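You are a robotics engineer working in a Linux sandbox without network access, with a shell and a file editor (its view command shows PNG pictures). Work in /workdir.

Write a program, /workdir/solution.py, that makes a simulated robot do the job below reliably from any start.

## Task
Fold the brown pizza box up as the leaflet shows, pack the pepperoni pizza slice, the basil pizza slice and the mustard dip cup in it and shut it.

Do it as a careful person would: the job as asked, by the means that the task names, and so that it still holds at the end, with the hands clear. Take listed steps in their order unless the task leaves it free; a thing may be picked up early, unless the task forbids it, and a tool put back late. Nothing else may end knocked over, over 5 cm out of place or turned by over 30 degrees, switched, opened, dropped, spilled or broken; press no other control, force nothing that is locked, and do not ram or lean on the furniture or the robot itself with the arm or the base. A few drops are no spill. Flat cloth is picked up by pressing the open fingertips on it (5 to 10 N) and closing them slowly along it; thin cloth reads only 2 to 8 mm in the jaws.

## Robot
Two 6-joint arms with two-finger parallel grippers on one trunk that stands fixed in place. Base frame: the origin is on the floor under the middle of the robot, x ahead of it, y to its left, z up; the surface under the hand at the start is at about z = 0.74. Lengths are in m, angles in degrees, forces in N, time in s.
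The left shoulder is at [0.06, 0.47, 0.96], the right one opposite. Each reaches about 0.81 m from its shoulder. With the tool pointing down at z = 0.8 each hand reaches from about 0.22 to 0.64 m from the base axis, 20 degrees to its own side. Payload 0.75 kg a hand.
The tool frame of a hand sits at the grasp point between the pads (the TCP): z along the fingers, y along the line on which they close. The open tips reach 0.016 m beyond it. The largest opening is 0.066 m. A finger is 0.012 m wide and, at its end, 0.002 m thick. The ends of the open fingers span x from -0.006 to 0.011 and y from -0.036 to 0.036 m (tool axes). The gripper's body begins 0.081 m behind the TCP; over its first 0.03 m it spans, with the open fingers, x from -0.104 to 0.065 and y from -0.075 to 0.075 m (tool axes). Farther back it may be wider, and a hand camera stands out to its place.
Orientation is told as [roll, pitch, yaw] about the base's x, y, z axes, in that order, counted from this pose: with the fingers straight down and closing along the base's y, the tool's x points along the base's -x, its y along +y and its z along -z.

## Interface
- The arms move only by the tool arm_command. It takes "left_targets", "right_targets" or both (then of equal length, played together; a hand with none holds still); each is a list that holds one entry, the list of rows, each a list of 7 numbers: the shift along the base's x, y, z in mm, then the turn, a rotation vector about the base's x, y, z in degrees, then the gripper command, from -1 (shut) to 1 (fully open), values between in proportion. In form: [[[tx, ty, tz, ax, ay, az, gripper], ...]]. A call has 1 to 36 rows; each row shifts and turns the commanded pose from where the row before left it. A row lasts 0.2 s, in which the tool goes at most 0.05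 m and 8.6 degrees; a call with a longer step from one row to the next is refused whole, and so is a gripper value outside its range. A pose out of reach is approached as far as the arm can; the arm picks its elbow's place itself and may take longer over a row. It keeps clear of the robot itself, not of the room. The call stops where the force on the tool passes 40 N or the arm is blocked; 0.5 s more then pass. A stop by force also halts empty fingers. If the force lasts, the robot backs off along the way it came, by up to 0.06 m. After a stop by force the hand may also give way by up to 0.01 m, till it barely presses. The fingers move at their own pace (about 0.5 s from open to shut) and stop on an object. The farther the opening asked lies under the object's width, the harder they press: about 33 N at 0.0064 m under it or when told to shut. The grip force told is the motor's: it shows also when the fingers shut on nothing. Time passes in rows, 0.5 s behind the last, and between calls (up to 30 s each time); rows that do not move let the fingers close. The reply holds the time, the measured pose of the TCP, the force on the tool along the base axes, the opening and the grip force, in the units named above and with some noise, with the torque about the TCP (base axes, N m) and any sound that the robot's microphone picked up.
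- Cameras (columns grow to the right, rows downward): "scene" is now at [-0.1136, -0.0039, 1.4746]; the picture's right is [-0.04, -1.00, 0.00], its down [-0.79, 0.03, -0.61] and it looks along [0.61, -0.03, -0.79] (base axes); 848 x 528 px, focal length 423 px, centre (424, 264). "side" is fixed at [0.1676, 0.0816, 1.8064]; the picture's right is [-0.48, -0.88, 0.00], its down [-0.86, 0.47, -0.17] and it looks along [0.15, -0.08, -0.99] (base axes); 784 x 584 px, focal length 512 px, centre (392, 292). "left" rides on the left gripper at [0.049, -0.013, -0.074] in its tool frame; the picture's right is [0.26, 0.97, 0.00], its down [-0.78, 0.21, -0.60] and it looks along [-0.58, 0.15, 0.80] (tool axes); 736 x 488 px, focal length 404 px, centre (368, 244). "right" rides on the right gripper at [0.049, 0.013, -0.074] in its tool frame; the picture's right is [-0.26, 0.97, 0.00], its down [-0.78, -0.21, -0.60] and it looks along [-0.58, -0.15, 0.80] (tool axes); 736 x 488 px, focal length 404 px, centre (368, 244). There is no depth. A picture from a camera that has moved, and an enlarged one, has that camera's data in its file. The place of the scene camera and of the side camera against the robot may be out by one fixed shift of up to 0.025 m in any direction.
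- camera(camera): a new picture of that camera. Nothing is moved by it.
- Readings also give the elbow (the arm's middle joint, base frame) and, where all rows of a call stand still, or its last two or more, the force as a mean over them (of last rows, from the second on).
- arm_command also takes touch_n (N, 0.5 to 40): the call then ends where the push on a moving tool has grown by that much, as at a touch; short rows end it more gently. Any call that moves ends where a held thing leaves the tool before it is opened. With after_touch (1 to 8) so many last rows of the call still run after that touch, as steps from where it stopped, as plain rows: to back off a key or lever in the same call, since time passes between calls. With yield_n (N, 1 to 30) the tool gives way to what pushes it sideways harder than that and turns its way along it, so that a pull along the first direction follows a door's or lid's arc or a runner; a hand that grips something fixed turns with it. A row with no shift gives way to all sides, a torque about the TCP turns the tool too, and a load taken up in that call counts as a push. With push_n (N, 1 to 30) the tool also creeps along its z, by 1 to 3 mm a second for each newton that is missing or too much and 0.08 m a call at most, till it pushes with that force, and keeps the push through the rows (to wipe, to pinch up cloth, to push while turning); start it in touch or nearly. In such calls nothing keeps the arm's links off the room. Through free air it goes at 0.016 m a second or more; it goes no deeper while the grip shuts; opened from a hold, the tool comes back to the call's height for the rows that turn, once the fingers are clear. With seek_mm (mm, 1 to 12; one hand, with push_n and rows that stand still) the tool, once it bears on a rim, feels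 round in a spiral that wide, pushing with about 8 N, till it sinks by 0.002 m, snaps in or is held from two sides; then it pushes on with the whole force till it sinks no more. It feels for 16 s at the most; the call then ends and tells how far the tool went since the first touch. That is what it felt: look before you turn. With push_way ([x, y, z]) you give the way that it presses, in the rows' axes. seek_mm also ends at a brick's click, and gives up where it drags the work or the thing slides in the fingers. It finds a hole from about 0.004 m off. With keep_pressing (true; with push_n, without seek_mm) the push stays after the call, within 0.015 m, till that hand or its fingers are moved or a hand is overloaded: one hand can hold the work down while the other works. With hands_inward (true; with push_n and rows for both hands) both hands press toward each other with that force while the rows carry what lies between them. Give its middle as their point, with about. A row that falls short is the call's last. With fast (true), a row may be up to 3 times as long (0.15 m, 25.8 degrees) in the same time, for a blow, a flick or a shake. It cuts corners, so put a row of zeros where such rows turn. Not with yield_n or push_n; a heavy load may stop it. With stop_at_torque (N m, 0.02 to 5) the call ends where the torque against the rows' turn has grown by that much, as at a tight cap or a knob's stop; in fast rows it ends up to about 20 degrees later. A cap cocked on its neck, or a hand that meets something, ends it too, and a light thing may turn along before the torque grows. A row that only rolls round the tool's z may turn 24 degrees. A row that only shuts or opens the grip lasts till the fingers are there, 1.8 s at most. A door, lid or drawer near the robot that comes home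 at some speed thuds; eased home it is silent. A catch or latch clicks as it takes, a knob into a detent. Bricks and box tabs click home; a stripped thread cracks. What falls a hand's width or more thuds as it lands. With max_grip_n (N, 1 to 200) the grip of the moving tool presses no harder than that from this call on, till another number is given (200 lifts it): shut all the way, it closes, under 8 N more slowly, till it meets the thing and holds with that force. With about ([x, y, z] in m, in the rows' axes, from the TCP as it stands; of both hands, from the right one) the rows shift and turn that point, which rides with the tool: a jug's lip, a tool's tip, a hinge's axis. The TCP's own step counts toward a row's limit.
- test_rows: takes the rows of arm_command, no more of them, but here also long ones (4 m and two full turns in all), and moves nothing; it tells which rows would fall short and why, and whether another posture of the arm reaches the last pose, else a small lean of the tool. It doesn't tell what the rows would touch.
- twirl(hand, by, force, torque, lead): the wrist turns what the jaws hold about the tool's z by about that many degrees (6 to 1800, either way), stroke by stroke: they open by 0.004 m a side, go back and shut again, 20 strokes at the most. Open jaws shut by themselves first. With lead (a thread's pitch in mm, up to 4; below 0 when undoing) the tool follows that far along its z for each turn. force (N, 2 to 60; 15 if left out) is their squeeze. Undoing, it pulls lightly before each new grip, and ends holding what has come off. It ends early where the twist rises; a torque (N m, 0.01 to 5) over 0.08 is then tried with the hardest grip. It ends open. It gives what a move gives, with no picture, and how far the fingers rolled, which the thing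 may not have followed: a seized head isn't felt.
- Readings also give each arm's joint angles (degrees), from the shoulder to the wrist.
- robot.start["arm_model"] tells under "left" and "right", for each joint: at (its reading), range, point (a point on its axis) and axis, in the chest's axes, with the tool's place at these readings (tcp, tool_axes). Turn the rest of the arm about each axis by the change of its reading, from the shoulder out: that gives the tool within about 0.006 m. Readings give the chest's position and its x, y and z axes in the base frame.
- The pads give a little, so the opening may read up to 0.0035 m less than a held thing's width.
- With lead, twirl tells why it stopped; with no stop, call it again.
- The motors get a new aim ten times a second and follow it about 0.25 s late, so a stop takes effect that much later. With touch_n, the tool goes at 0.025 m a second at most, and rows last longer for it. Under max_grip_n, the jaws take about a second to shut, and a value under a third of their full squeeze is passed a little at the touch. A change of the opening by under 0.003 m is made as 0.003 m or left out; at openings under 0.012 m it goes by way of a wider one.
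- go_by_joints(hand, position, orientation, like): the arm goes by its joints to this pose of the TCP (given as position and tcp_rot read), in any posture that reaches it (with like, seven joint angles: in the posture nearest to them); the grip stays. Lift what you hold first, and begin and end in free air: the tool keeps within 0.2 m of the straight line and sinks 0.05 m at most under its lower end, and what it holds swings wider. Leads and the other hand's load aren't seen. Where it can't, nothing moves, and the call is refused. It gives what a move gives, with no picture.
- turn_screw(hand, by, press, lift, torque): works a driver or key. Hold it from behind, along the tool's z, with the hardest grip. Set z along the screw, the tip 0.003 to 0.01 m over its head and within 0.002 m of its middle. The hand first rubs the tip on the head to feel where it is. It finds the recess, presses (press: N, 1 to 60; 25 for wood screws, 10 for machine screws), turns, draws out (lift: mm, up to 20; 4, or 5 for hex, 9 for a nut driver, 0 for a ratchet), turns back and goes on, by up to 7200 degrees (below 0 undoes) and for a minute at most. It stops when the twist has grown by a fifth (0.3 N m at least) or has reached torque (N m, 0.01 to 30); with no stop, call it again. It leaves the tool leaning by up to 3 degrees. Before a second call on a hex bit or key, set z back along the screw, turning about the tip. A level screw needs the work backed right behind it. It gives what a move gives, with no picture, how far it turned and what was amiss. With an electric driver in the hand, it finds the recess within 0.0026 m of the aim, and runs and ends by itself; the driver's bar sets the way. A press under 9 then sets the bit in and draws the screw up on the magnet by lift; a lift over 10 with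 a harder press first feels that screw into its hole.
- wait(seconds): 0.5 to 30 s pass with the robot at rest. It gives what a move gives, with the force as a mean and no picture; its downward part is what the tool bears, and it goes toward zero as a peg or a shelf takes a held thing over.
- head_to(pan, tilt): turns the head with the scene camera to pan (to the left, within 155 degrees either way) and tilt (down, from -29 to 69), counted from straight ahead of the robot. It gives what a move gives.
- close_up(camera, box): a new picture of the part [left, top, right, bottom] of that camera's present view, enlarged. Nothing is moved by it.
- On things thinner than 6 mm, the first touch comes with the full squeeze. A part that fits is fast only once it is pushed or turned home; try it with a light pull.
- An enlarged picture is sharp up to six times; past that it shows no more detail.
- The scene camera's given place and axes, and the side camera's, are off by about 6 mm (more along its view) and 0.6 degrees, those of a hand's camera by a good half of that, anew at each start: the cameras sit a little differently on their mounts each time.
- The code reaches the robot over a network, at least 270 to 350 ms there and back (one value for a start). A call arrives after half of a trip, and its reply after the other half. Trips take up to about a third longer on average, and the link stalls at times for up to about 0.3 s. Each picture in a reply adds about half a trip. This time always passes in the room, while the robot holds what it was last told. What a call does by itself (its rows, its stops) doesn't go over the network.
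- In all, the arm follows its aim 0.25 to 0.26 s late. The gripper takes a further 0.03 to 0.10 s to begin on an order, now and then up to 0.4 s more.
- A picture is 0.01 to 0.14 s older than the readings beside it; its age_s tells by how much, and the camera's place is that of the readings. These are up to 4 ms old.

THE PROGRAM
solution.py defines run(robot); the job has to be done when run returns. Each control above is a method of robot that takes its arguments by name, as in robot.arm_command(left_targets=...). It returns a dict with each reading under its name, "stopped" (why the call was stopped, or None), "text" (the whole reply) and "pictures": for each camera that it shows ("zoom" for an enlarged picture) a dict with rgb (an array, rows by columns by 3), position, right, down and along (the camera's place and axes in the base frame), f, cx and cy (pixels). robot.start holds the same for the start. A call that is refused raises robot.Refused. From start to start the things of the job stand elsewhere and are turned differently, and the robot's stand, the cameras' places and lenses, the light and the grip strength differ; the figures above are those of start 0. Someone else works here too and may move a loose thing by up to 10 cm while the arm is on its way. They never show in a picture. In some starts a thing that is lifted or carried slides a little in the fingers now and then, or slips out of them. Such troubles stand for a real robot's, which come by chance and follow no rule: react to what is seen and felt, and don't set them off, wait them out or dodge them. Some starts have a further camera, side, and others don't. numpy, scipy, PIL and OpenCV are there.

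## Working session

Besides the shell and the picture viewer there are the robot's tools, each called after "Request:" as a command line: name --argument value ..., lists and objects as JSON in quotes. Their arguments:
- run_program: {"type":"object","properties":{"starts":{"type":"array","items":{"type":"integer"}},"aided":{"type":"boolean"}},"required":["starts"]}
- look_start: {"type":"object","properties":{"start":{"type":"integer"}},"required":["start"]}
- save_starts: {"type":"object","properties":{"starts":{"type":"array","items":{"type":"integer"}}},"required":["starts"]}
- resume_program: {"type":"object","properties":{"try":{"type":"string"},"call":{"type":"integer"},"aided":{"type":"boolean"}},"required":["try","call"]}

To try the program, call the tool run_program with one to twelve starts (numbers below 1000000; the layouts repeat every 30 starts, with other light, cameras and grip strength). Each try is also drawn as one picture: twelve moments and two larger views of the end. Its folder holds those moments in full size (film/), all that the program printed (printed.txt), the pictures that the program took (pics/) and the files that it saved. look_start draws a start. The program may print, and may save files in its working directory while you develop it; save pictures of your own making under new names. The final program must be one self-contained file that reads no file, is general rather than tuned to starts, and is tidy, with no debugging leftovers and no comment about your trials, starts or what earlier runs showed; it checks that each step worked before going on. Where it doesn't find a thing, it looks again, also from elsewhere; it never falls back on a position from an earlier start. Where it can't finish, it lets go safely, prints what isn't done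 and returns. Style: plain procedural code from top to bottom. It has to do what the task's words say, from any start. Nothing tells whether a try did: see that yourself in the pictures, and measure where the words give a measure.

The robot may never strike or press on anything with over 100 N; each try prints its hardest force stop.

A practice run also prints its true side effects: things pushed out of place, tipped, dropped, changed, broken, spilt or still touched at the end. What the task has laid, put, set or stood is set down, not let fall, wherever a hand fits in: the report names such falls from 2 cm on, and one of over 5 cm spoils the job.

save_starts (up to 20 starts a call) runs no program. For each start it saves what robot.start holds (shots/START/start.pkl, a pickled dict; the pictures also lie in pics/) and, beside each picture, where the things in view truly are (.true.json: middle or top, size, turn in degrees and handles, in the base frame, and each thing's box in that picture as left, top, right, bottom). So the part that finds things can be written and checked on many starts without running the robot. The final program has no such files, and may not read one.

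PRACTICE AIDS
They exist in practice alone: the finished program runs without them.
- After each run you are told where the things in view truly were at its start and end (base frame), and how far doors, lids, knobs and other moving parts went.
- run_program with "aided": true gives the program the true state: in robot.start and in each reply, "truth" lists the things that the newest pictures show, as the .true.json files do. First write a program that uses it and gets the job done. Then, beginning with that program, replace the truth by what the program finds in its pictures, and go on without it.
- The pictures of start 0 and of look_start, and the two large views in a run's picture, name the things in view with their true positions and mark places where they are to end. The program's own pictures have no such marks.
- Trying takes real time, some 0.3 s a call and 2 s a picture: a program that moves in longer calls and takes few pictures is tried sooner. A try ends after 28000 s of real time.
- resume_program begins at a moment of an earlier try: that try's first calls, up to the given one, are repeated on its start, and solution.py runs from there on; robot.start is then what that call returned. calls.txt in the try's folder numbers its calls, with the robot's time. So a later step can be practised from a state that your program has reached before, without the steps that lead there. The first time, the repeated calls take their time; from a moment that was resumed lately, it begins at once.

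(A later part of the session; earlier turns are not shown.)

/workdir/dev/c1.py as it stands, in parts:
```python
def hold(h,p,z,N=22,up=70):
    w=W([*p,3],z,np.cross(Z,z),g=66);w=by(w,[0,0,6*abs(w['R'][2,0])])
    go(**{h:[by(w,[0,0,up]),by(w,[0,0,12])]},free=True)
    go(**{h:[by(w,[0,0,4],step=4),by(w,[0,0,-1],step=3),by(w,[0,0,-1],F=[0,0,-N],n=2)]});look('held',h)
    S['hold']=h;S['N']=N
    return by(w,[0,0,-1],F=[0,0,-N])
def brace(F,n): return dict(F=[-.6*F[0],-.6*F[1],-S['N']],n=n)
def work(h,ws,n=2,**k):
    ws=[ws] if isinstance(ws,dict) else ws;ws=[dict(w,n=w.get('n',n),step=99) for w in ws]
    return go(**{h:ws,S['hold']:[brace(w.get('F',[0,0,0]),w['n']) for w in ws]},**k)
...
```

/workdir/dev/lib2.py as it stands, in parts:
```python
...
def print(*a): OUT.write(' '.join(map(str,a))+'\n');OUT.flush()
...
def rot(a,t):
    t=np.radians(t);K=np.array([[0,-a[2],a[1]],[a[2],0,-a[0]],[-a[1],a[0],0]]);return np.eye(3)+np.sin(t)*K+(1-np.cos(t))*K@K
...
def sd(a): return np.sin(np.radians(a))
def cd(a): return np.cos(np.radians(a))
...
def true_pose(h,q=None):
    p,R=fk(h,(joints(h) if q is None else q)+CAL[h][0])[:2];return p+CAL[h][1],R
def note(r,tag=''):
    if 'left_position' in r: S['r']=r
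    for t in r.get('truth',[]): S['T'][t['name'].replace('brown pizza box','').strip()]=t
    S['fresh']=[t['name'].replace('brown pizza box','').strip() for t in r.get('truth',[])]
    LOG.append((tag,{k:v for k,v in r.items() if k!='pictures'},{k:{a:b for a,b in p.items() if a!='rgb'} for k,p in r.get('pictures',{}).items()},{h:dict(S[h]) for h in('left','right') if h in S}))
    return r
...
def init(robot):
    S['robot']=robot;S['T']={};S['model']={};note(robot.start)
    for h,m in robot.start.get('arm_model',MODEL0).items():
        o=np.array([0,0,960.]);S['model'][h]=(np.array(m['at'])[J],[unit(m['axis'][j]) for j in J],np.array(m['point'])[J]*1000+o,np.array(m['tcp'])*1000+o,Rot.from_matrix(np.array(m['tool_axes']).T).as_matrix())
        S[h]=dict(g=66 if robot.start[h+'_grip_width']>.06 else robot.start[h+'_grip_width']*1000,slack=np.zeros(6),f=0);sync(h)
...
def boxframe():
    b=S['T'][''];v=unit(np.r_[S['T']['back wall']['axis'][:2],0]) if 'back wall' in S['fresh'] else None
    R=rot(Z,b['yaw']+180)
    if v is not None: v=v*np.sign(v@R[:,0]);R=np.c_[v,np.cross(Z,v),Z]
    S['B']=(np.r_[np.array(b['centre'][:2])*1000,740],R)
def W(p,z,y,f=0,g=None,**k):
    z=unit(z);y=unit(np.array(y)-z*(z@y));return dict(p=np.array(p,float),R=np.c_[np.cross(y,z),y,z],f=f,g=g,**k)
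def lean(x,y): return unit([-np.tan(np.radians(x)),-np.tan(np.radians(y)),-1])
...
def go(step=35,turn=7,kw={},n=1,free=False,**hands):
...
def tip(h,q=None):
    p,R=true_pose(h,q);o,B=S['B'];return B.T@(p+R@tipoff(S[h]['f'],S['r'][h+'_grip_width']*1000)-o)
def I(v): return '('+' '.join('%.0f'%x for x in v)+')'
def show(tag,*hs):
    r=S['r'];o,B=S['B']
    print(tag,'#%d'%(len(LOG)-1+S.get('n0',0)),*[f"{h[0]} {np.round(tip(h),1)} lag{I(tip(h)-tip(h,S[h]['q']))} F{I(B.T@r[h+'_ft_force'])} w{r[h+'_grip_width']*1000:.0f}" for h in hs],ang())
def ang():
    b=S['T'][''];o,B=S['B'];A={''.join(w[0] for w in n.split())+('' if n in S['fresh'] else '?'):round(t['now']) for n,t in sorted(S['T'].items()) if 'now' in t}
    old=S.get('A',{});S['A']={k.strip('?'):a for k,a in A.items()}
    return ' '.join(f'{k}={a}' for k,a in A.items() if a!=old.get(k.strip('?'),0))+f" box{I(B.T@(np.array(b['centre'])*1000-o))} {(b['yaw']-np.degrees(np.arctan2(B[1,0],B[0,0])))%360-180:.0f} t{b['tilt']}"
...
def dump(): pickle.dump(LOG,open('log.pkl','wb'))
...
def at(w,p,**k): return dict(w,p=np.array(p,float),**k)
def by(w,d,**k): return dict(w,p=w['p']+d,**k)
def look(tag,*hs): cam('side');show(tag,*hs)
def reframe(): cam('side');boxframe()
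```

```bash
cd /workdir; ./o
```

```text
held #5 r [ -3.9 -23.8   3.9] lag(1 1 -1) F(-2 -1 25) w66  box(0 0 1) 1 t0
down #9 l [-145.4   48.2    0.3] lag(1 -2 0) F(-4 4 12) w66  box(0 0 1) 1 t0
in #11 l [-141.    48.8    0.2] lag(2 -1 -0) F(-17 3 4) w66  box(0 -1 1) -0 t0
lifted #13 l [-96.1  61.4  37.8] lag(28 13 1) F(-1 0 -2) w66  box(1 -1 1) -0 t0
free #15 l [-141.    48.4   33.1] lag(1 -0 -1) F(2 -3 -2) w66  box(1 -1 1) -0 t0
under #17 l [-135.    48.2   14.1] lag(0 0 0) F(-2 2 1) w66  box(1 -1 1) -0 t0
up #19 l [-78.7  55.5  44.5] lag(18 6 4) F(-3 3 0) w66  box(1 -1 1) -0 t0
92 reach #22 l [-77.1  55.5  43.6] lag(18 5 3) F(-2 3 0) w66  box(1 -1 1) -0 t0
92 reach #24 l [-91.6  51.3  40.9] lag(18 6 3) F(2 -3 -2) w66  box(1 -1 1) -0 t0
92 reach #26 l [-94.8  50.7  41. ] lag(18 6 3) F(2 -2 -2) w66  box(1 -1 1) -0 t0
rest #28 l [-121.    48.7   30.6] lag(1 -0 -0) F(2 -3 -2) w66  box(1 0 1) -0 t0
105 reach #31 l [-70.9  56.1  41.4] lag(15 6 2) F(-1 2 0) w66  box(1 0 1) -0 t0
105 reach #33 l [-81.9  52.1  39.5] lag(17 7 1) F(3 -3 -1) w66  box(1 0 1) -0 t0
105 reach #35 l [-85.1  50.8  39.6] lag(17 7 1) F(3 -3 -2) w66  box(1 0 1) -0 t0
105 reach #37 l [-86.9  52.   39.4] lag(16 9 0) F(3 -2 -2) w66  box(1 0 1) -0 t0
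rest #39 l [-120.7   49.6   29.9] lag(1 1 -1) F(2 -3 -2) w66  box(1 0 1) -0 t0
120 reach #42 l [-62.8  57.5  36.3] lag(14 7 -0) F(-2 3 1) w66  box(1 0 1) -0 t0
120 reach #44 l [-73.4  51.8  36.4] lag(14 8 -0) F(3 -3 -1) w66  box(0 0 1) -0 t0
120 reach #46 l [-75.7  50.3  36.3] lag(15 8 -1) F(2 -3 -2) w66  box(0 0 1) -0 t0
rest #48 l [-120.9   49.6   30. ] lag(1 1 -1) F(3 -3 -2) w66  box(0 0 1) -0 t0
130 reach #51 l [-59.   56.4  30.9] lag(12 6 -2) F(-2 2 1) w66  box(0 0 1) -0 t0
130 reach #53 l [-69.2  53.1  31.5] lag(11 8 -3) F(3 -2 -2) w66  box(0 0 1) -0 t0
130 reach #55 l [-69.4  51.5  33.8] lag(12 9 -2) F(-0 -1 -1) w66  box(0 0 1) -0 t0
130 reach #57 l [-69.   48.   33.2] lag(14 7 -2) F(-1 3 2) w66  box(0 0 1) -0 t0
rest #59 l [-120.9   48.8   29.8] lag(1 0 -1) F(2 -2 -2) w66  box(0 0 1) -0 t0
down #64 l [150.   65.3   3. ] lag(4 -5 2) F(0 1 5) w66  box(1 0 1) -0 t0
in #66 l [141.5  66.1   2.9] lag(-2 -4 -0) F(19 -3 -1) w66  box(-1 -0 1) 1 t0
lifted #68 l [86.2 39.5 19.2] lag(-38 -27 -21) F(5 -3 -3) w66  box(0 0 1) 1 t0
free #70 l [146.1  63.1  39.9] lag(4 -3 3) F(-6 2 1) w66  box(0 0 1) 1 t0
under #72 l [137.3  63.1  15. ] lag(0 0 0) F(7 -3 -2) w66  box(-0 1 1) 1 t0
up #74 l [77.5 55.8 35.3] lag(-19 -14 -5) F(6 -2 -2) w66  box(-0 1 1) 1 t0
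120 reach #77 l [57.7 61.6 27.7] lag(-19 -8 -9) F(2 -1 -2) w66  box(-0 1 1) 1 t0
120 reach #79 l [73.9 66.5 35.8] lag(-18 -10 -8) F(-4 2 1) w66  box(-0 1 1) 1 t0
120 reach #81 l [75.9 69.6 36. ] lag(-18 -10 -8) F(-2 1 0) w66  box(-0 1 1) 1 t0
rest #83 l [121.   64.6  33.8] lag(-1 -2 2) F(-4 1 0) w66  box(-0 1 1) 1 t0
end #86  box(-1 -0 2) 1 t0
```

```bash
cd /workdir; cat > dev/e8.py <<'E'
def trial(h,sx,y,z,N,Fd):
    u=sx*X;L=48;c=np.array([sx*94,y,0.]);w=W(c+u*(L+3),z,u,f=1,g=66);w=by(w,[0,0,6*abs(w['R'][2,0])])
    work(h,[by(w,[0,0,25],n=5),by(w,[0,0,8],n=2)],free=True)
    work(h,[by(w,[0,0,4]),by(w,[0,0,-1],n=3),by(w,[0,0,-1],F=[0,0,-4],n=2)]);show(f'--- {sx} {z*100} N{N} Fd{Fd}',h)
    z0=tip(h)[2];work(h,at(w,c+u*(L+1)+Z*z0,F=-N*u-Fd*Z),4);show('in',h);c=tip(h)-u*L;ws=[]
    def arc(a,N): r=u*cd(a)+Z*sd(a);t=Z*cd(a)-u*sd(a);return at(w,c+L*r,F=-N*r+min(a/3,6)*48/L*t,n=2)
    work(h,[arc(a,N) for a in (0,1,3,6,9,12,15)]);look('lifted',h)
    for n in (15,12,10,8,6,4):
        if tip(h)@u<137: break
        work(h,arc(15,n));show(n,h)
    work(h,[at(w,c+L*u+Z*14,n=3)])
def run(robot):
    init(robot);reframe()
    go(right=W([-40,-150,150],lean(0,-20),X),left=W([0,200,150],lean(0,20),X),free=True)
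    w=hold('right',[-5,-25],lean(0,-27),22);reframe()
    go(left=W([-146,50,70],lean(-12,8),X,f=-1))
    for z,N,Fd in ((lean(-12,8),18,2),(lean(-12,8),18,10),(lean(-12,0),18,2),(lean(-12,0),18,10),(lean(-12,16),18,10)):
        trial('left',-1,50,z,N,Fd)
    go(left=dict(d=[0,60,90]));go(left=W([146,70,70],lean(12,24),X,f=1))
    for z,N,Fd in ((lean(12,24),18,2),(lean(12,24),18,10),(lean(16,28),18,10)):
        trial('left',1,70,z,N,Fd)
    dump()
E
cat dev/lib2.py dev/c1.py dev/e8.py > solution.py; python3 dev/dry.py | sort | uniq | tail
```

```text
105 calls 814 rows
REACH left 0 [ 57.9  24.8 123.7  -1.4  11.9 141. ] [-142.9   50.     3.2]
REACH left 0 [ 57.9  25.2 123.7  -1.4  11.5 141. ] [-143.    50.     0.7]
REACH left 0 [ 58.2  25.1 124.   -1.8  11.3 141.7] [-145.    50.     0.7]
left [ 21.5   2.3  55.2 -21.4  11.3  33.8] [ 63.8  60.  130.4  30.   88.7 161.7]
right [49.1 17.7 72.9 -0.  36.2 61.5] [ 61.8  50.6  99.1  25.1  78.9 136.1]
```

Request:
run_program --starts '[0]' --aided true

```text
start 0: the program crashed; ended at 32 s after 17 calls; force stops 1, the hardest at 40 N; side effects: pizza box is still touched; picture: runs/015_start0/film.png
truly, at the start (base frame, m): brown pizza box middle [0.387, 0.065, 0.741], turned 176.0 degrees; pepperoni pizza slice middle [0.351, 0.388, 0.75], turned -86.0 degrees; brown pizza box inside top [0.386, 0.063, 0.743], turned 176.0 degrees; basil pizza slice middle [0.444, 0.413, 0.75], turned 85.0 degrees; mustard dip cup middle [0.506, -0.392, 0.754], turned 157.0 degrees; brown pizza box right back ear middle [0.259, -0.049, 0.741], turned to 0.0 degrees (shut 90.0, open 0.0); brown pizza box back wall middle [0.377, -0.058, 0.741], turned to -0.0 degrees (shut 90.0, open 0.0); brown pizza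 box right lid wing middle [0.26, -0.171, 0.741], turned to 0.0 degrees (shut 90.0, open 0.0); brown pizza box right side middle [0.269, 0.074, 0.741], turned to 0.0 degrees (shut 90.0, open 0.0); brown pizza box lid middle [0.368, -0.176, 0.741], turned to 0.0 degrees (shut 90.0, open 0.0); brown pizza box left back ear middle [0.495, -0.067, 0.741], turned to 0.0 degrees (shut 90.0, open 0.0); brown pizza box inner wall middle [0.4, 0.242, 0.741], turned to 0.0 degrees (shut 90.0, open 0.0); brown pizza box wall top middle [0.398, 0.215, 0.741], turned to -0.0 degrees (shut 90.0, open 0.0); brown pizza box front wall middle [0.396, 0.188, 0.741], turned to -0.0 degrees (shut 90.0, open 0.0); brown pizza box left lid wing middle [0.476, -0.188, 0.741], turned to 0.0 degrees (shut 90.0, open 0.0); brown pizza box lid flap middle [0.359, -0.289, 0.741], turned to 0.0 degrees (shut 90.0, open 0.0)
truly, at the end (base frame, m): brown pizza box middle [0.398, 0.063, 0.741], turned 169.0 degrees; pepperoni pizza slice middle [0.351, 0.388, 0.75], turned -86.0 degrees; brown pizza box inside top [0.398, 0.061, 0.743], turned 169.0 degrees; basil pizza slice middle [0.444, 0.413, 0.75], turned 85.0 degrees; mustard dip cup middle [0.506, -0.392, 0.754], turned 157.0 degrees; brown pizza box right side middle [0.282, 0.085, 0.742], turned to 0.0 degrees (shut 90.0, open 0.0); brown pizza box right front ear middle [0.305, 0.207, 0.742], turned to 1.3 degrees (shut 90.0, open 0.0); brown pizza box back wall middle [0.375, -0.058, 0.742], turned to 0.0 degrees (shut 90.0, open 0.0); brown pizza box left side middle [0.514, 0.041, 0.742], turned to 0.1 degrees (shut 90.0, open 0.0); brown pizza box front wall middle [0.421, 0.184, 0.742], turned to 0.1 degrees (shut 90.0, open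 0.0); brown pizza box right back ear middle [0.259, -0.036, 0.742], turned to 0.2 degrees (shut 90.0, open 0.0); brown pizza box wall top middle [0.426, 0.211, 0.742], turned to -0.0 degrees (shut 90.0, open 0.0); brown pizza box left back ear middle [0.491, -0.08, 0.742], turned to 0.1 degrees (shut 90.0, open 0.0); brown pizza box inner wall middle [0.431, 0.237, 0.742], turned to -0.0 degrees (shut 90.0, open 0.0); brown pizza box left front ear middle [0.537, 0.164, 0.742], turned to 0.0 degrees (shut 90.0, open 0.0); brown pizza box lid middle [0.353, -0.174, 0.742], turned to -0.0 degrees (shut 90.0, open 0.0)
truly, parts that move: brown pizza box right back ear turns from 90 (shut) to 0 (open) degrees: 0 at the start, 0 to 0.2 on the way, 0.2 at the end; brown pizza box back wall turns from 90 (shut) to 0 (open) degrees: -0 at the start, -0 to -0 on the way, 0 at the end; brown pizza box right lid wing turns from 90 (shut) to 0 (open) degrees: 0 at the start, 0 to 0 on the way, 0 at the end; brown pizza box right side turns from 90 (shut) to 0 (open) degrees: 0 at the start, 0 to 13.3 on the way, 0 at the end; brown pizza box lid turns from 90 (shut) to 0 (open) degrees: 0 at the start, 0 to 0 on the way, -0 at the end; brown pizza box left back ear turns from 90 (shut) to 0 (open) degrees: 0 at the start, 0 to 0.1 on the way, 0.1 at the end; brown pizza box inner wall turns from 90 (shut) to 0 (open) degrees: 0 at the start, 0 to 0 on the way, -0 at the end; brown pizza box wall top turns from 90 (shut) to 0 (open) degrees: -0 at the start, -0 to -0 on the way, -0 at the end
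Traceback (most recent call last):
  File "solution.py", line 183, in run
    trial('left',-1,50,z,N,Fd)
    ~~~~~^^^^^^^^^^^^^^^^^^^^^
  File "solution.py", line 172, in trial
    work(h,[arc(a,N) for a in (0,1,3,6,9,12,15)]);look('lifted',h)
    ~~~~^^^^^^^^^^^^^^^^^^^^^^^^^^^^^^^^^^^^^^^^^
  File "solution.py", line 136, in work
    return go(**{h:ws,S['hold']:[brace(w.get('F',[0,0,0]),w['n']) for w in ws]},**k)
  File "solution.py", line 96, in go
    print('STOP',r['stopped']);print(r['text'][-200:]);show('stop',*hands);dump();raise SystemError
                                                                                  ^^^^^^^^^^^^^^^^^
SystemError
```

```bash
cd /workdir; ./o
```

```text
held #5 r [ -2.9 -21.9   4.2] lag(2 3 -1) F(1 1 22) w66  box(0 0 1) 1 t0
--- -1 [ 20.6 -13.6 -96.9] N18 Fd2 #9 l [-144.7   47.4    0.3] lag(0 -3 0) F(-2 3 8) w66  box(0 0 1) 1 t0
in #10 l [-140.7   49.4    0.6] lag(2 -1 0) F(-19 3 2) w66  box(1 -1 1) -0 t0
lifted #12 l [-129.8   50.6   13.4] lag(9 1 0) F(-15 -0 -4) w66 rs=13 box(7 -0 1) -3 t0
--- -1 [ 20.6 -13.6 -96.9] N18 Fd10 #15 l [-141.9   47.1    0.3] lag(3 -3 0) F(-1 1 6) w66 rs=0 box(7 -0 1) -3 t0
in #16 l [-130.8   53.     0.4] lag(12 3 0) F(-15 2 16) w66  box(8 -0 1) -4 t0
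STOP stopped in row 7 (left hand): the force on the tool passed its limit at 40 N (the readings are from after the stop); the commanded pose is now the measured one
.4]
stops so far: 1, the hardest at 40 N
stopped in row 7 (left hand): the force on the tool passed its limit at 40 N (the readings are from after the stop); the commanded pose is now the measured one
stop #17 l [-123.9   48.     7.1] lag(5 -5 -6) F(-0 -1 1) w66 r [ -3.7 -24.1   4.5] lag(1 1 -0) F(-2 -1 6) w66 rfe=1 box(11 -1 1) -6 t0
    return go(**{h:ws,S['hold']:[brace(w.get('F',[0,0,0]),w['n']) for w in ws]},**k)
  File "solution.py", line 96, in go
    print('STOP',r['stopped']);print(r['text'][-200:]);show('stop',*hands);dump();raise SystemError
                                                                                  ^^^^^^^^^^^^^^^^^
SystemError
```

```bash
cd /workdir; cat > dev/rd.py <<'E'
import sys,pickle,os,numpy as np
os.chdir('/tmp');sys.path.insert(0,'/workdir/dev')
import lib2 as s
L=pickle.load(open(f'/workdir/runs/{sys.argv[1]}/log.pkl','rb'))
class R: start=dict(L[0][1])
s.init(R);a,b=int(sys.argv[2]),int(sys.argv[3])
for i,(tag,r,p,st) in enumerate(L):
    s.note(r)
    if i==1: s.boxframe()
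    if a<=i<=b:
        if 'left_position' not in r: print(i,s.ang());continue
        o,B=s.S['B'];t=''
        for h in('left','right'):
            s.S[h]['f']=st[h]['f'];p,R=s.true_pose(h);t+=f" {h[0]} {np.round(s.tip(h),1)} yaw {np.degrees(np.arctan2(*(B.T@R[:,1])[1::-1])):.1f} Fc{s.I(B.T@st[h]['F'])} F{s.I(B.T@r[h+'_ft_force'])} Tz {r[h+'_torque'][2]}"
        print(i,t)
E
python3 dev/rd.py 015_start0 3 20; python3 dev/rd.py 010_start0 3 7;  python3 dev/rd.py 010_start0 43 54
```

```text
3  l [ -1.  200.9 147.4] yaw -180.0 Fc(0 0 0) F(1 1 1) Tz -0.04 r [ -5.6 -28.5  18.5] yaw -0.2 Fc(0 0 0) F(-2 -2 2) Tz 0.0
4  l [ -1.3 200.8 147. ] yaw -180.0 Fc(0 0 0) F(0 1 1) Tz -0.04 r [ -2.9 -21.9   4.2] yaw -0.1 Fc(0 0 -22) F(1 1 22) Tz -0.05
5  box(0 0 1) 1 t0
6  box(0 0 1) 1 t0
7  l [-146.8   50.    72.2] yaw -178.3 Fc(0 0 0) F(1 1 2) Tz 0.01 r [ -2.9 -21.9   4.1] yaw -0.1 Fc(0 0 -22) F(-0 -0 26) Tz -0.04
8  l [-144.7   50.7   11.5] yaw -178.1 Fc(0 0 0) F(-0 -1 3) Tz 0.07 r [ -2.9 -21.9   4.1] yaw -0.1 Fc(0 0 -22) F(0 0 25) Tz -0.08
9  l [-144.7   47.4    0.3] yaw -178.7 Fc(0 0 -4) F(-2 3 8) Tz -0.03 r [ -2.8 -21.9   4.1] yaw -0.1 Fc(0 0 -22) F(-0 0 25) Tz -0.02
10  l [-140.7   49.4    0.6] yaw -178.9 Fc(18 -0 -2) F(-19 3 2) Tz -0.11 r [ -2.6 -22.8   4. ] yaw -0.4 Fc(-11 -0 -22) F(12 -1 24) Tz -0.3
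11  l [-129.8   50.6   13.4] yaw -178.2 Fc(19 -0 0) F(-15 -0 -4) Tz -0.08 r [ -2.7 -23.1   3.9] yaw -0.1 Fc(-11 -0 -22) F(15 1 27) Tz -0.28
12 rs=13 box(7 -0 1) -3 t0
13  l [-140.8   48.4   15.4] yaw -178.5 Fc(0 0 0) F(1 -2 -2) Tz -0.05 r [ -2.7 -22.7   4.3] yaw -0.1 Fc(0 0 -22) F(1 -2 26) Tz -0.24
14  l [-145.7   49.8    9. ] yaw -178.7 Fc(0 0 0) F(-1 -1 2) Tz 0.03 r [ -2.7 -22.7   4.3] yaw -0.1 Fc(0 0 -22) F(2 1 27) Tz -0.2
15  l [-141.9   47.1    0.3] yaw -178.1 Fc(0 0 -4) F(-1 1 6) Tz -0.03 r [ -2.7 -22.7   4.3] yaw -0.0 Fc(0 0 -22) F(0 1 26) Tz -0.19
16  l [-130.8   53.     0.4] yaw -177.7 Fc(18 -0 -10) F(-15 2 16) Tz -0.22 r [ -3.1 -23.4   4.3] yaw 0.0 Fc(-11 -0 -22) F(13 3 18) Tz -0.24
17  l [-123.9   48.     7.1] yaw -179.2 Fc(19 -0 0) F(-0 -1 1) Tz 0.02 r [ -3.7 -24.1   4.5] yaw -0.1 Fc(-11 -0 -22) F(-2 -1 6) Tz -0.04
3  l [ -1.  200.9 147.4] yaw -180.0 Fc(0 0 0) F(1 1 1) Tz -0.04 r [-10.2 -30.8  20.9] yaw -0.2 Fc(0 0 0) F(-1 -0 2) Tz 0.0
4  l [ -1.4 200.8 147. ] yaw -180.0 Fc(0 0 0) F(0 1 1) Tz -0.04 r [ -9.  -28.2   4. ] yaw 0.0 Fc(0 0 -15) F(-3 -4 20) Tz -0.12
5  box(0 0 1) 1 t0
6  l [ -1.5 200.8 146.7] yaw -180.0 Fc(0 0 0) F(0 0 1) Tz -0.03 r [ -5.7 -26.9   4. ] yaw 5.1 Fc(0 0 -15) F(-7 -11 24) Tz -0.3
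7  box(3 3 1) 1 t0
43  l [-143.7   49.1  120.6] yaw -177.6 Fc(0 0 0) F(0 1 -2) Tz -0.01 r [ -3.3 -25.2   4. ] yaw 5.3 Fc(0 0 -15) F(-2 -4 22) Tz -0.03
44  l [-143.8   49.3  121.1] yaw -177.6 Fc(0 0 0) F(1 -0 -2) Tz 0.0 r [-23.9 -32.    3.9] yaw 1.9 Fc(0 0 -15) F(8 2 12) Tz -0.02
45  box(-14 -0 1) -1 t0
46  l [135.4  62.1  15.1] yaw 175.6 Fc(0 0 0) F(1 1 1) Tz -0.06 r [-25.9 -32.2   3.8] yaw 2.0 Fc(0 0 -15) F(6 0 14) Tz 0.0
47  box(-14 -0 1) -1 t0
48  l [136.5  58.5   3.1] yaw 175.1 Fc(0 0 0) F(-2 1 1) Tz -0.04 r [-26.1 -32.1   3.8] yaw 2.0 Fc(0 0 -15) F(6 1 13) Tz -0.02
49  box(-15 -0 1) -1 t0
50  l [132.1  60.    3. ] yaw 174.8 Fc(0 0 0) F(7 -3 -1) Tz -0.08 r [-26.3 -32.1   3.8] yaw 2.0 Fc(0 0 -15) F(6 -0 14) Tz -0.07
51  box(-15 -0 1) -1 t0
52  l [120.1  48.    3. ] yaw 173.3 Fc(-6 0 0) F(6 -3 0) Tz 0.04 r [-34.1 -28.6   4. ] yaw 3.0 Fc(0 0 -15) F(4 -2 13) Tz -0.02
53  box(-23 4 1) 1 t0
54  l [116.7  51.3   3.8] yaw 173.5 Fc(-6 0 1) F(7 -2 -2) Tz 0.11 r [-36.7 -28.    4. ] yaw 3.4 Fc(0 0 -15) F(3 -2 14) Tz 0.08
```

```bash
cd /workdir; cat > dev/e8.py <<'E'
def trial(h,sx,y,z,N,Fd):
    reframe()
    u=sx*X;L=48;c=np.array([sx*94,y,0.]);w=W(c+u*(L+4),z,u,f=1,g=66);w=by(w,[0,0,6*abs(w['R'][2,0])])
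    work(h,[by(w,[0,0,25],n=5),by(w,[0,0,8],n=2)],free=True)
    work(h,[by(w,[0,0,4]),by(w,[0,0,-1],n=3),by(w,[0,0,-1],F=[0,0,-2],n=2)]);show(f'--- {sx} {z*100} N{N} Fd{Fd}',h)
    z0=tip(h)[2];w=at(w,c+u*(L+1)+Z*z0);work(h,dict(w,F=-7*u-Z),3);show('in',h)
    work(h,[dict(w,F=-7*u-Fd*Z),dict(w,F=-N*u-Fd*Z)],2);show('pressed',h);c=tip(h)-u*L;ws=[]
    def arc(a,N): r=u*cd(a)+Z*sd(a);t=Z*cd(a)-u*sd(a);return at(w,c+L*r,F=-N*r+min(a/3,6)*48/L*t,n=2)
    work(h,[arc(a,N) for a in (0,1,3,6,9,12,15)]);look('lifted',h)
    for n in (8,6,4,2):
        if tip(h)@u<138: break
        work(h,arc(15,n));show(n,h)
    work(h,[at(w,c+L*u+Z*14,n=3)])
def run(robot):
    init(robot);reframe()
    go(right=W([-40,-150,150],lean(0,-20),X),left=W([0,200,150],lean(0,20),X),free=True)
    w=hold('right',[-5,-25],lean(0,-27),22);reframe()
    go(left=W([-146,50,70],lean(-12,8),X,f=-1))
    for z,N,Fd in ((lean(-12,8),10,2),(lean(-12,8),10,12),(lean(-12,0),10,12),(lean(-12,14),10,12),(lean(-12,8),10,18)):
        trial('left',-1,50,z,N,Fd)
    go(left=dict(d=[0,60,90]));go(left=W([146,70,70],lean(12,24),X,f=1))
    for z,N,Fd in ((lean(12,24),10,2),(lean(12,24),10,12),(lean(16,28),10,12)):
        trial('left',1,70,z,N,Fd)
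    dump()
E
sed -i 's/F=\[-.6\*F\[0\],-.6\*F\[1\]/F=[-.5*F[0],-.5*F[1]/' dev/c1.py
cat dev/lib2.py dev/c1.py dev/e8.py > solution.py; python3 dev/dry.py | sort | uniq | tail
```

```text
105 calls 798 rows
left [ 21.5   4.9  54.8 -21.4  13.9  33.8] [ 63.9  60.2 125.6  30.   88.7 161.8]
right [49.1 17.7 72.9 -0.  36.2 61.5] [ 61.8  50.6  99.1  25.1  78.9 136.1]
```

Request:
run_program --starts '[0]' --aided true

```text
start 0: the program ran to its end; ended at 144 s after 89 calls; force stops 0; side effects: pizza box is still touched; picture: runs/016_start0/film.png
truly, at the start (base frame, m): brown pizza box middle [0.387, 0.065, 0.741], turned 176.0 degrees; pepperoni pizza slice middle [0.351, 0.388, 0.75], turned -86.0 degrees; brown pizza box inside top [0.386, 0.063, 0.743], turned 176.0 degrees; basil pizza slice middle [0.444, 0.413, 0.75], turned 85.0 degrees; mustard dip cup middle [0.506, -0.392, 0.754], turned 157.0 degrees; brown pizza box right back ear middle [0.259, -0.049, 0.741], turned to 0.0 degrees (shut 90.0, open 0.0); brown pizza box back wall middle [0.377, -0.058, 0.741], turned to -0.0 degrees (shut 90.0, open 0.0); brown pizza box right lid wing middle [0.26, -0.171, 0.741], turned to 0.0 degrees (shut 90.0, open 0.0); brown pizza box right side middle [0.269, 0.074, 0.741], turned to 0.0 degrees (shut 90.0, open 0.0); brown pizza box lid middle [0.368, -0.176, 0.741], turned to 0.0 degrees (shut 90.0, open 0.0); brown pizza box left back ear middle [0.495, -0.067, 0.741], turned to 0.0 degrees (shut 90.0, open 0.0); brown pizza box inner wall middle [0.4, 0.242, 0.741], turned to 0.0 degrees (shut 90.0, open 0.0); brown pizza box wall top middle [0.398, 0.215, 0.741], turned to -0.0 degrees (shut 90.0, open 0.0); brown pizza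 box front wall middle [0.396, 0.188, 0.741], turned to -0.0 degrees (shut 90.0, open 0.0); brown pizza box left lid wing middle [0.476, -0.188, 0.741], turned to 0.0 degrees (shut 90.0, open 0.0); brown pizza box lid flap middle [0.359, -0.289, 0.741], turned to 0.0 degrees (shut 90.0, open 0.0)
truly, at the end (base frame, m): brown pizza box middle [0.383, 0.068, 0.741], turned 179.0 degrees; pepperoni pizza slice middle [0.351, 0.388, 0.75], turned -86.0 degrees; brown pizza box inside top [0.383, 0.067, 0.743], turned 179.0 degrees; basil pizza slice middle [0.444, 0.413, 0.75], turned 85.0 degrees; mustard dip cup middle [0.506, -0.392, 0.754], turned 157.0 degrees; brown pizza box left front ear middle [0.503, 0.192, 0.742], turned to 0.0 degrees (shut 90.0, open 0.0); brown pizza box left side middle [0.502, 0.067, 0.741], turned to -0.0 degrees (shut 90.0, open 0.0); brown pizza box back wall middle [0.382, -0.055, 0.741], turned to 0.0 degrees (shut 90.0, open 0.0); brown pizza box right side middle [0.265, 0.07, 0.742], turned to 1.4 degrees (shut 90.0, open 0.0); brown pizza box front wall middle [0.385, 0.192, 0.742], turned to 0.1 degrees (shut 90.0, open 0.0); brown pizza box wall top middle [0.386, 0.219, 0.742], turned to -0.0 degrees (shut 90.0, open 0.0); brown pizza box right back ear middle [0.264, -0.053, 0.742], turned to 0.0 degrees (shut 90.0, open 0.0); brown pizza box left back ear middle [0.5, -0.056, 0.742], turned to 0.0 degrees (shut 90.0, open 0.0); brown pizza box inner wall middle [0.386, 0.246, 0.742], turned to -0.0 degrees (shut 90.0, open 0.0); brown pizza box right front ear middle [0.267, 0.195, 0.742], turned to 0.0 degrees (shut 90.0, open 0.0); brown pizza box lid middle [0.38, -0.173, 0.741], turned to -0.0 degrees (shut 90.0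, open 0.0)
truly, parts that move: brown pizza box right back ear turns from 90 (shut) to 0 (open) degrees: 0 at the start, 0 to 0 on the way, 0 at the end; brown pizza box back wall turns from 90 (shut) to 0 (open) degrees: -0 at the start, -0 to -0 on the way, 0 at the end; brown pizza box right lid wing turns from 90 (shut) to 0 (open) degrees: 0 at the start, 0 to 0 on the way, 0 at the end; brown pizza box right side turns from 90 (shut) to 0 (open) degrees: 0 at the start, 0 to 15.2 on the way, 1.4 at the end; brown pizza box lid turns from 90 (shut) to 0 (open) degrees: 0 at the start, 0 to 0 on the way, -0 at the end; brown pizza box left back ear turns from 90 (shut) to 0 (open) degrees: 0 at the start, 0 to 0 on the way, 0 at the end; brown pizza box inner wall turns from 90 (shut) to 0 (open) degrees: 0 at the start, 0 to 0 on the way, -0 at the end; brown pizza box wall top turns from 90 (shut) to 0 (open) degrees: -0 at the start, -0 to -0 on the way, -0 at the end
```

```bash
cd /workdir; ./o
```

```text
held #5 r [ -3.  -22.7   4. ] lag(2 2 -1) F(-2 -1 23) w66  box(0 0 1) 1 t0
--- -1 [ 20.6 -13.6 -96.9] N10 Fd2 #10 l [-145.8   49.6    0.2] lag(0 -0 0) F(-2 3 11) w66  box(0 0 1) 1 t0
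in #11 l [-142.1   50.     0.3] lag(1 0 0) F(-11 3 4) w66  box(0 0 1) 1 t0
pressed #12 l [-142.    49.9    0.3] lag(1 -0 0) F(-16 5 9) w66  box(0 0 1) -0 t0
lifted #14 l [-139.3   50.3   10.9] lag(1 0 -2) F(-12 2 -5) w66 rs=13 box(1 -1 1) -0 t0
8 #15 l [-139.1   50.5   11.4] lag(1 1 -1) F(-10 2 -6) w66  box(1 -1 1) -0 t0
6 #16 l [-138.7   50.1   11.5] lag(2 0 -1) F(-9 1 -5) w66 rs=14 box(1 -1 1) -0 t0
4 #17 l [-126.6   50.3   18.6] lag(14 0 6) F(1 -1 -2) w66 rs=0 box(1 -1 1) -0 t0
--- -1 [ 20.6 -13.6 -96.9] N10 Fd12 #21 l [-144.5   48.     0.4] lag(2 -2 1) F(-4 5 10) w66  box(0 0 1) 0 t0
in #22 l [-141.8   49.4    0.4] lag(1 -1 0) F(-8 1 0) w66  box(1 0 1) 0 t0
pressed #23 l [-141.5   49.1    0.2] lag(2 -1 -0) F(-14 4 19) w66  box(1 0 1) 0 t0
lifted #25 l [-140.2   49.5   10.2] lag(-0 0 -2) F(-14 1 -4) w66 rs=12 box(1 0 1) 0 t0
8 #26 l [-139.    49.3   10.8] lag(1 0 -2) F(-12 1 -5) w66 rs=13 box(2 -1 1) 0 t0
6 #27 l [-138.7   49.3   11.1] lag(1 0 -1) F(-8 1 -5) w66  box(2 -1 1) 0 t0
4 #28 l [-125.4   49.4   18.8] lag(14 0 6) F(1 0 -2) w66 rs=0 box(2 -1 1) 0 t0
--- -1 [ 20.8  -0.  -97.8] N10 Fd12 #32 l [-144.9   50.1   -0.4] lag(1 0 1) F(-1 2 10) w66  box(0 0 1) 0 t0
in #33 l [-142.    50.     0.1] lag(1 0 0) F(-12 3 2) w66  box(0 0 1) 0 t0
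pressed #34 l [-142.    50.1   -0.1] lag(1 0 0) F(-14 2 16) w66  box(0 0 1) 0 t0
lifted #36 l [-140.3   50.3   10.9] lag(0 0 -1) F(-13 1 -6) w66 rs=14 box(0 0 1) 0 t0
8 #37 l [-139.8   50.6   11.4] lag(1 0 -1) F(-10 0 -7) w66 rs=15 box(1 0 1) -1 t0
6 #38 l [-139.5   50.5   11.8] lag(1 0 -0) F(-9 2 -6) w66  box(1 0 1) -1 t0
4 #39 l [-139.2   50.3   12.2] lag(1 0 -0) F(-8 2 -6) w66  box(1 0 1) -1 t0
2 #40 l [-128.4   50.3   19.1] lag(12 0 7) F(1 -1 -2) w66 rs=0 box(1 0 1) -1 t0
--- -1 [ 20.2 -23.7 -95. ] N10 Fd12 #44 l [-144.9   47.9    0.9] lag(1 -2 0) F(-3 4 4) w66  box(0 0 1) -0 t0
in #45 l [-142.3   48.7    1.5] lag(1 -1 1) F(-11 2 2) w66 rs=1 box(0 0 1) -0 t0
pressed #46 l [-141.9   48.8    0.6] lag(1 -1 -0) F(-12 2 14) w66 rs=0 box(0 0 1) -0 t0
lifted #48 l [-140.    48.9   11.9] lag(0 0 -1) F(-12 3 -6) w66 rs=14 box(1 0 1) -0 t0
8 #49 l [-139.3   49.    12. ] lag(1 0 -1) F(-10 1 -5) w66  box(1 -1 1) -0 t0
6 #50 l [-139.1   48.9   12.4] lag(1 0 -1) F(-8 2 -6) w66  box(1 -1 1) -0 t0
4 #51 l [-136.2   47.    16.1] lag(4 -2 3) F(0 -1 -2) w66 rs=1 box(1 -1 1) -0 t0
--- -1 [ 20.6 -13.6 -96.9] N10 Fd18 #55 l [-148.1   52.8    0.2] lag(-2 3 0) F(-3 3 14) w66  box(0 0 1) -0 t0
in #56 l [-141.3   52.1    0.1] lag(2 2 -0) F(-9 5 2) w66  box(0 0 1) -0 t0
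pressed #57 l [-141.2   52.1    0. ] lag(2 2 -0) F(-12 4 24) w66 rs=0 box(0 0 1) -0 t0
lifted #59 l [-139.5   51.9   10.6] lag(-0 -0 -2) F(-13 2 -6) w66 rs=14 box(1 0 1) -0 t0
8 #60 l [-138.4   52.4   11.6] lag(1 0 -1) F(-12 3 -5) w66  box(2 0 1) -0 t0
6 #61 l [-138.2   52.4   11.9] lag(1 0 -0) F(-9 3 -5) w66  box(2 0 1) -0 t0
4 #62 l [-126.    52.7   19.8] lag(13 1 7) F(-0 -1 -2) w66 rs=1 box(2 0 1) -0 t0
--- 1 [-19.1 -39.9 -89.7] N10 Fd2 #68 l [146.5  69.4   3.1] lag(1 -1 2) F(-6 4 7) w65  box(0 0 1) 0 t0
in #69 l [143.1  69.7   3.1] lag(0 -0 -0) F(16 -4 0) w66  box(0 0 1) 0 t0
pressed #70 l [140.4  71.    3.2] lag(-3 1 0) F(11 0 1) w66  box(-2 1 1) 0 t0
lifted #72 l [110.1  48.2   6. ] lag(-29 -23 -10) F(6 -2 -2) w66  box(-5 2 1) 2 t0
--- 1 [-19.1 -39.9 -89.7] N10 Fd12 #76 l [147.   70.1   3.1] lag(1 0 2) F(-5 2 5) w66  box(0 0 1) 0 t0
in #77 l [142.4  70.6   3.1] lag(-1 1 0) F(15 -4 -1) w66  box(0 0 1) 0 t0
pressed #78 l [142.1  71.    3.1] lag(-1 1 0) F(20 -3 8) w66  box(0 0 1) 0 t0
lifted #80 l [108.9  50.1   6. ] lag(-32 -21 -10) F(7 -3 -2) w66  box(-3 2 1) 2 t0
--- 1 [-24.5 -45.5 -85.6] N10 Fd12 #84 l [148.7  69.6   3.5] lag(3 -0 2) F(-3 3 4) w66  box(0 0 1) 0 t0
in #85 l [143.2  70.6   3.7] lag(0 1 0) F(16 -4 -2) w66  box(0 0 1) 0 t0
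pressed #86 l [141.7  72.2   3.5] lag(-1 2 0) F(15 -1 10) w66  box(-1 -0 1) 0 t0
lifted #88 l [109.1  51.    7.1] lag(-31 -21 -9) F(5 -3 -2) w66  box(-3 1 1) 1 t0
```

```bash
cd /workdir; cat >> dev/c1.py <<'E'
def drag(x,y,yaw,N=9):
    P={'left':(np.array([0,40.]),lean(0,12)),'right':(np.array([0,-220.]),lean(0,-12))};w={}
    for h,(p,z) in P.items(): w[h]=W([*p,4.2],z,X,g=66)
    go(**{h:[by(w[h],[0,0,70]),by(w[h],[0,0,12])] for h in w},free=True)
    go(**{h:[by(w[h],[0,0,4],step=4),by(w[h],[0,0,-1],step=3),by(w[h],[0,0,-1],F=[0,0,-N],n=2)] for h in w});look('held',*w)
    o,B=S['B'];R=B.T@rot(Z,yaw);t={h:dict(w[h],p=B.T@([x,y,740]-o)+R@tip(h)-Z,R=R@w[h]['R']) for h in w};e={h:np.zeros(3) for h in w}
    for i in range(3):
        d={h:(t[h]['p']-tip(h))*[1,1,0] for h in w};m=max(np.linalg.norm(v) for v in d.values())
        if m<3: break
        for h in w: e[h]+=d[h]*(i>0)
        go(**{h:by(t[h],e[h],F=-N*Z+.3*N*d[h]/max(5,np.linalg.norm(d[h])),n=int(m/8)+2) for h in w});look('dragged',*w)
    for h in w: t[h]=at(t[h],tip(h))
    go(**{h:[dict(t[h],F=-N*Z,n=2),dict(t[h],n=2),by(t[h],[0,0,80])] for h in w},free=True)
    if 'dry' in S: S['T']['']=dict(S['T'][''],centre=[x/1000,y/1000,.741],yaw=yaw+180);S['T']['back wall']['axis']=rot(Z,yaw)[:,0]
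    reframe();print('at',S['B'][0],S['T']['']['yaw'])
E
python3 - <<'E'
s=open('dev/e8.py').read()
s=s[:s.index('def run')]+'''def run(robot):
    init(robot);reframe()
    go(right=W([0,-200,150],lean(0,-12),X),left=W([0,150,150],lean(0,12),X),free=True)
    drag(340,70,0)
    go(left=W([60,180,120],lean(0,12),X));w=hold('right',[10,-25],lean(0,-27),22);reframe()
    go(left=W([146,70,70],lean(12,10),X,f=1))
    for z,N,Fd in ((lean(12,5),10,2),(lean(12,5),10,10),(lean(12,15),10,10),(lean(12,24),10,10),(lean(20,15),10,10)):
        trial('left',1,70,z,N,Fd)
    dump()
'''
s=s.replace("work(h,[arc(a,N) for a in (0,1,3,6,9,12,15)]);look('lifted',h)","work(h,[arc(a,N) for a in (0,1,3)]);look('3',h);work(h,[arc(a,N) for a in (6,9,12,15)]);look('lifted',h)")
open('dev/e8.py','w').write(s)
E
cat dev/lib2.py dev/c1.py dev/e8.py > solution.py; python3 dev/dry.py | sort | uniq | tail
```

```text
85 calls 569 rows
left [25.7  6.2 43.   0.1 34.  33.8] [ 49.2  64.4 103.3  27.1  88.7 129.4]
right [41.2 18.5 67.2 -0.  32.5 61.5] [ 61.8  53.3 110.2  26.5  78.9 134.4]
```

Request:
run_program --starts '[0]' --aided true

```text
start 0: the program ran to its end; ended at 108 s after 75 calls; force stops 0; side effects: pizza box is still touched; picture: runs/017_start0/film.png
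truly, at the start (base frame, m): brown pizza box middle [0.387, 0.065, 0.741], turned 176.0 degrees; pepperoni pizza slice middle [0.351, 0.388, 0.75], turned -86.0 degrees; brown pizza box inside top [0.386, 0.063, 0.743], turned 176.0 degrees; basil pizza slice middle [0.444, 0.413, 0.75], turned 85.0 degrees; mustard dip cup middle [0.506, -0.392, 0.754], turned 157.0 degrees; brown pizza box right back ear middle [0.259, -0.049, 0.741], turned to 0.0 degrees (shut 90.0, open 0.0); brown pizza box back wall middle [0.377, -0.058, 0.741], turned to -0.0 degrees (shut 90.0, open 0.0); brown pizza box right lid wing middle [0.26, -0.171, 0.741], turned to 0.0 degrees (shut 90.0, open 0.0); brown pizza box right side middle [0.269, 0.074, 0.741], turned to 0.0 degrees (shut 90.0, open 0.0); brown pizza box lid middle [0.368, -0.176, 0.741], turned to 0.0 degrees (shut 90.0, open 0.0); brown pizza box left back ear middle [0.495, -0.067, 0.741], turned to 0.0 degrees (shut 90.0, open 0.0); brown pizza box inner wall middle [0.4, 0.242, 0.741], turned to 0.0 degrees (shut 90.0, open 0.0); brown pizza box wall top middle [0.398, 0.215, 0.741], turned to -0.0 degrees (shut 90.0, open 0.0); brown pizza box front wall middle [0.396, 0.188, 0.741], turned to -0.0 degrees (shut 90.0, open 0.0); brown pizza box left lid wing middle [0.476, -0.188, 0.741], turned to 0.0 degrees (shut 90.0, open 0.0); brown pizza box lid flap middle [0.359, -0.289, 0.741], turned to 0.0 degrees (shut 90.0, open 0.0)
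truly, at the end (base frame, m): brown pizza box middle [0.342, 0.073, 0.741], turned -177.0 degrees; pepperoni pizza slice middle [0.351, 0.388, 0.75], turned -86.0 degrees; brown pizza box inside top [0.342, 0.071, 0.743], turned -177.0 degrees; basil pizza slice middle [0.444, 0.413, 0.75], turned 85.0 degrees; mustard dip cup middle [0.506, -0.392, 0.754], turned 157.0 degrees; brown pizza box left front ear middle [0.452, 0.205, 0.742], turned to 0.0 degrees (shut 90.0, open 0.0); brown pizza box left side middle [0.46, 0.08, 0.742], turned to 0.0 degrees (shut 90.0, open 0.0); brown pizza box back wall middle [0.35, -0.05, 0.741], turned to 0.0 degrees (shut 90.0, open 0.0); brown pizza box right side middle [0.224, 0.065, 0.742], turned to 0.0 degrees (shut 90.0, open 0.0); brown pizza box front wall middle [0.335, 0.196, 0.742], turned to 0.0 degrees (shut 90.0, open 0.0); brown pizza box left back ear middle [0.467, -0.043, 0.742], turned to 0.0 degrees (shut 90.0, open 0.0); brown pizza box wall top middle [0.333, 0.223, 0.742], turned to -0.0 degrees (shut 90.0, open 0.0); brown pizza box right back ear middle [0.232, -0.057, 0.742], turned to 0.0 degrees (shut 90.0, open 0.0); brown pizza box inner wall middle [0.331, 0.25, 0.742], turned to -0.0 degrees (shut 90.0, open 0.0); brown pizza box right front ear middle [0.217, 0.19, 0.742], turned to 0.0 degrees (shut 90.0, open 0.0); brown pizza box lid middle [0.357, -0.168, 0.741], turned to -0.0 degrees (shut 90.0, open 0.0)
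truly, parts that move: brown pizza box right back ear turns from 90 (shut) to 0 (open) degrees: 0 at the start, 0 to 0 on the way, 0 at the end; brown pizza box back wall turns from 90 (shut) to 0 (open) degrees: -0 at the start, -0 to -0 on the way, 0 at the end; brown pizza box right lid wing turns from 90 (shut) to 0 (open) degrees: 0 at the start, 0 to 0 on the way, 0 at the end; brown pizza box right side turns from 90 (shut) to 0 (open) degrees: 0 at the start, 0 to 0 on the way, 0 at the end; brown pizza box lid turns from 90 (shut) to 0 (open) degrees: 0 at the start, 0 to 0 on the way, -0 at the end; brown pizza box left back ear turns from 90 (shut) to 0 (open) degrees: 0 at the start, 0 to 0 on the way, 0 at the end; brown pizza box inner wall turns from 90 (shut) to 0 (open) degrees: 0 at the start, 0 to 0 on the way, -0 at the end; brown pizza box wall top turns from 90 (shut) to 0 (open) degrees: -0 at the start, -0 to -0 on the way, -0 at the end
```

```bash
cd /workdir; ./o
```

```text
held #5 l [ 2.6 39.9  3.8] lag(3 -0 1) F(-4 3 16) w66 r [   2.  -218.3    2.7] lag(2 2 -0) F(-0 -0 9) w66  box(0 0 1) 1 t0
dragged #7 l [-42.6  46.4   3.7] lag(5 5 1) F(6 -1 9) w66 r [ -25.5 -220.3    2.8] lag(2 -4 1) F(6 0 6) w66  box(-34 1 1) 3 t0
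dragged #9 l [-43.9  46.8   3.9] lag(9 11 1) F(4 4 12) w66 r [ -25.8 -219.5    2.6] lag(4 -7 1) F(-6 -15 20) w65  box(-35 1 1) 3 t0
dragged #11 l [-43.6  46.7   3.6] lag(13 16 1) F(-1 18 24) w66 r [ -25.6 -219.4    2.6] lag(7 -11 1) F(-6 -15 22) w65  box(-35 1 1) 3 t0
at [352.  69. 740.] 178.0
held #17 r [ 11.  -24.2   3.9] lag(1 1 -1) F(-1 -1 25) w66  box(0 0 1) -0 t0
--- 1 [-20.7  -8.5 -97.5] N10 Fd2 #22 l [148.4  69.2   1.2] lag(3 -1 2) F(-6 5 6) w66  box(0 0 1) -0 t0
in #23 l [143.1  69.2   1.1] lag(0 -1 -0) F(13 -3 -1) w66  box(0 0 1) -0 t0
pressed #24 l [142.1  70.4   1.2] lag(-1 0 0) F(18 -3 1) w66  box(0 0 1) 1 t0
3 #26 l [139.7  72.1   3.2] lag(-2 2 -0) F(14 -2 -1) w66  box(-2 -0 1) 1 t0
lifted #28 l [137.9  72.9  11.6] lag(-3 3 -2) F(16 -3 -3) w66 ls=10 box(-2 1 1) 2 t0
--- 1 [-20.7  -8.5 -97.5] N10 Fd10 #32 l [148.2  69.1   1.3] lag(2 -1 2) F(-4 3 4) w66 ls=0 box(0 0 1) 1 t0
in #33 l [142.   70.4   1.4] lag(-1 0 0) F(15 -4 -2) w66  box(0 0 1) 1 t0
pressed #34 l [141.6  70.9   1.4] lag(-1 1 0) F(19 -6 6) w66  box(-1 -0 1) 1 t0
3 #36 l [139.   72.6   4.1] lag(-3 2 0) F(16 -2 -2) w66 ls=1 box(-2 -0 1) 2 t0
lifted #38 l [136.7  73.8  12.3] lag(-3 3 -1) F(15 -2 -3) w66 ls=11 box(-3 1 1) 2 t0
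--- 1 [-20.1 -25.4 -94.6] N10 Fd10 #42 l [145.   70.6   1.9] lag(-0 1 1) F(-2 5 10) w65 ls=0 box(0 0 1) -0 t0
in #43 l [143.5  70.6   2. ] lag(0 1 0) F(13 -4 -2) w66  box(0 0 1) -0 t0
pressed #44 l [142.6  71.3   2.3] lag(-0 1 0) F(13 -1 3) w66  box(0 0 1) -0 t0
3 #46 l [141.2  72.8   4.4] lag(-1 2 -0) F(15 -2 -3) w66 ls=3 box(-1 0 1) 1 t0
lifted #48 l [138.7  74.5  12. ] lag(-2 3 -3) F(15 -2 -5) w66 ls=12 box(-2 1 1) 1 t0
8 #49 l [138.   74.8  13.2] lag(-3 4 -2) F(15 -3 -5) w66 ls=14 box(-2 1 1) 1 t0
6 #50 l [137.8  75.   13.2] lag(-3 4 -1) F(9 -1 -6) w66  box(-2 1 1) 1 t0
--- 1 [-19.1 -39.9 -89.7] N10 Fd10 #54 l [151.7  67.2   3.7] lag(6 -3 2) F(1 -0 2) w66 ls=0 box(0 0 1) -0 t0
in #55 l [142.5  68.6   2.8] lag(-0 -1 -1) F(13 -4 -2) w66  box(0 0 1) -0 t0
pressed #56 l [142.1  69.1   2.7] lag(-1 -1 -1) F(16 -4 4) w66  box(-1 0 1) -0 t0
3 #58 l [140.6  70.7   4.5] lag(-1 2 -1) F(16 -2 -3) w66 ls=2 box(-2 0 1) 1 t0
lifted #60 l [138.9  71.1  13.1] lag(-2 2 -2) F(16 -2 -6) w66 ls=13 box(-2 0 1) 1 t0
8 #61 l [138.5  71.2  14.5] lag(-2 2 -1) F(15 -3 -6) w66 ls=14 box(-2 0 1) 1 t0
6 #62 l [138.4  71.2  14.7] lag(-2 2 -0) F(9 0 -6) w66  box(-2 0 1) 1 t0
4 #63 l [127.   57.4  15.9] lag(-13 -12 1) F(3 -3 -3) w66 ls=0 box(-2 0 1) 1 t0
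--- 1 [-33.2 -24.4 -91.1] N10 Fd10 #67 l [150.5  66.3   2.4] lag(5 -4 2) F(-4 2 2) w66  box(0 0 1) 0 t0
in #68 l [142.7  67.7   2.4] lag(-0 -2 0) F(11 -3 -2) w66  box(0 0 1) 0 t0
pressed #69 l [142.6  69.4   2.3] lag(-0 -1 -0) F(14 -3 6) w66  box(0 0 1) 0 t0
3 #71 l [141.6  69.8   4.7] lag(-1 0 -0) F(15 -2 -3) w66 ls=2 box(-1 0 1) 0 t0
lifted #73 l [140.1  70.5  13.8] lag(-1 1 -1) F(16 -3 -5) w66 ls=14 box(-1 1 1) 0 t0
8 #74 l [115.1  49.1  13.9] lag(-26 -20 -1) F(4 -5 -3) w66 ls=0 box(-1 1 1) 1 t0
```

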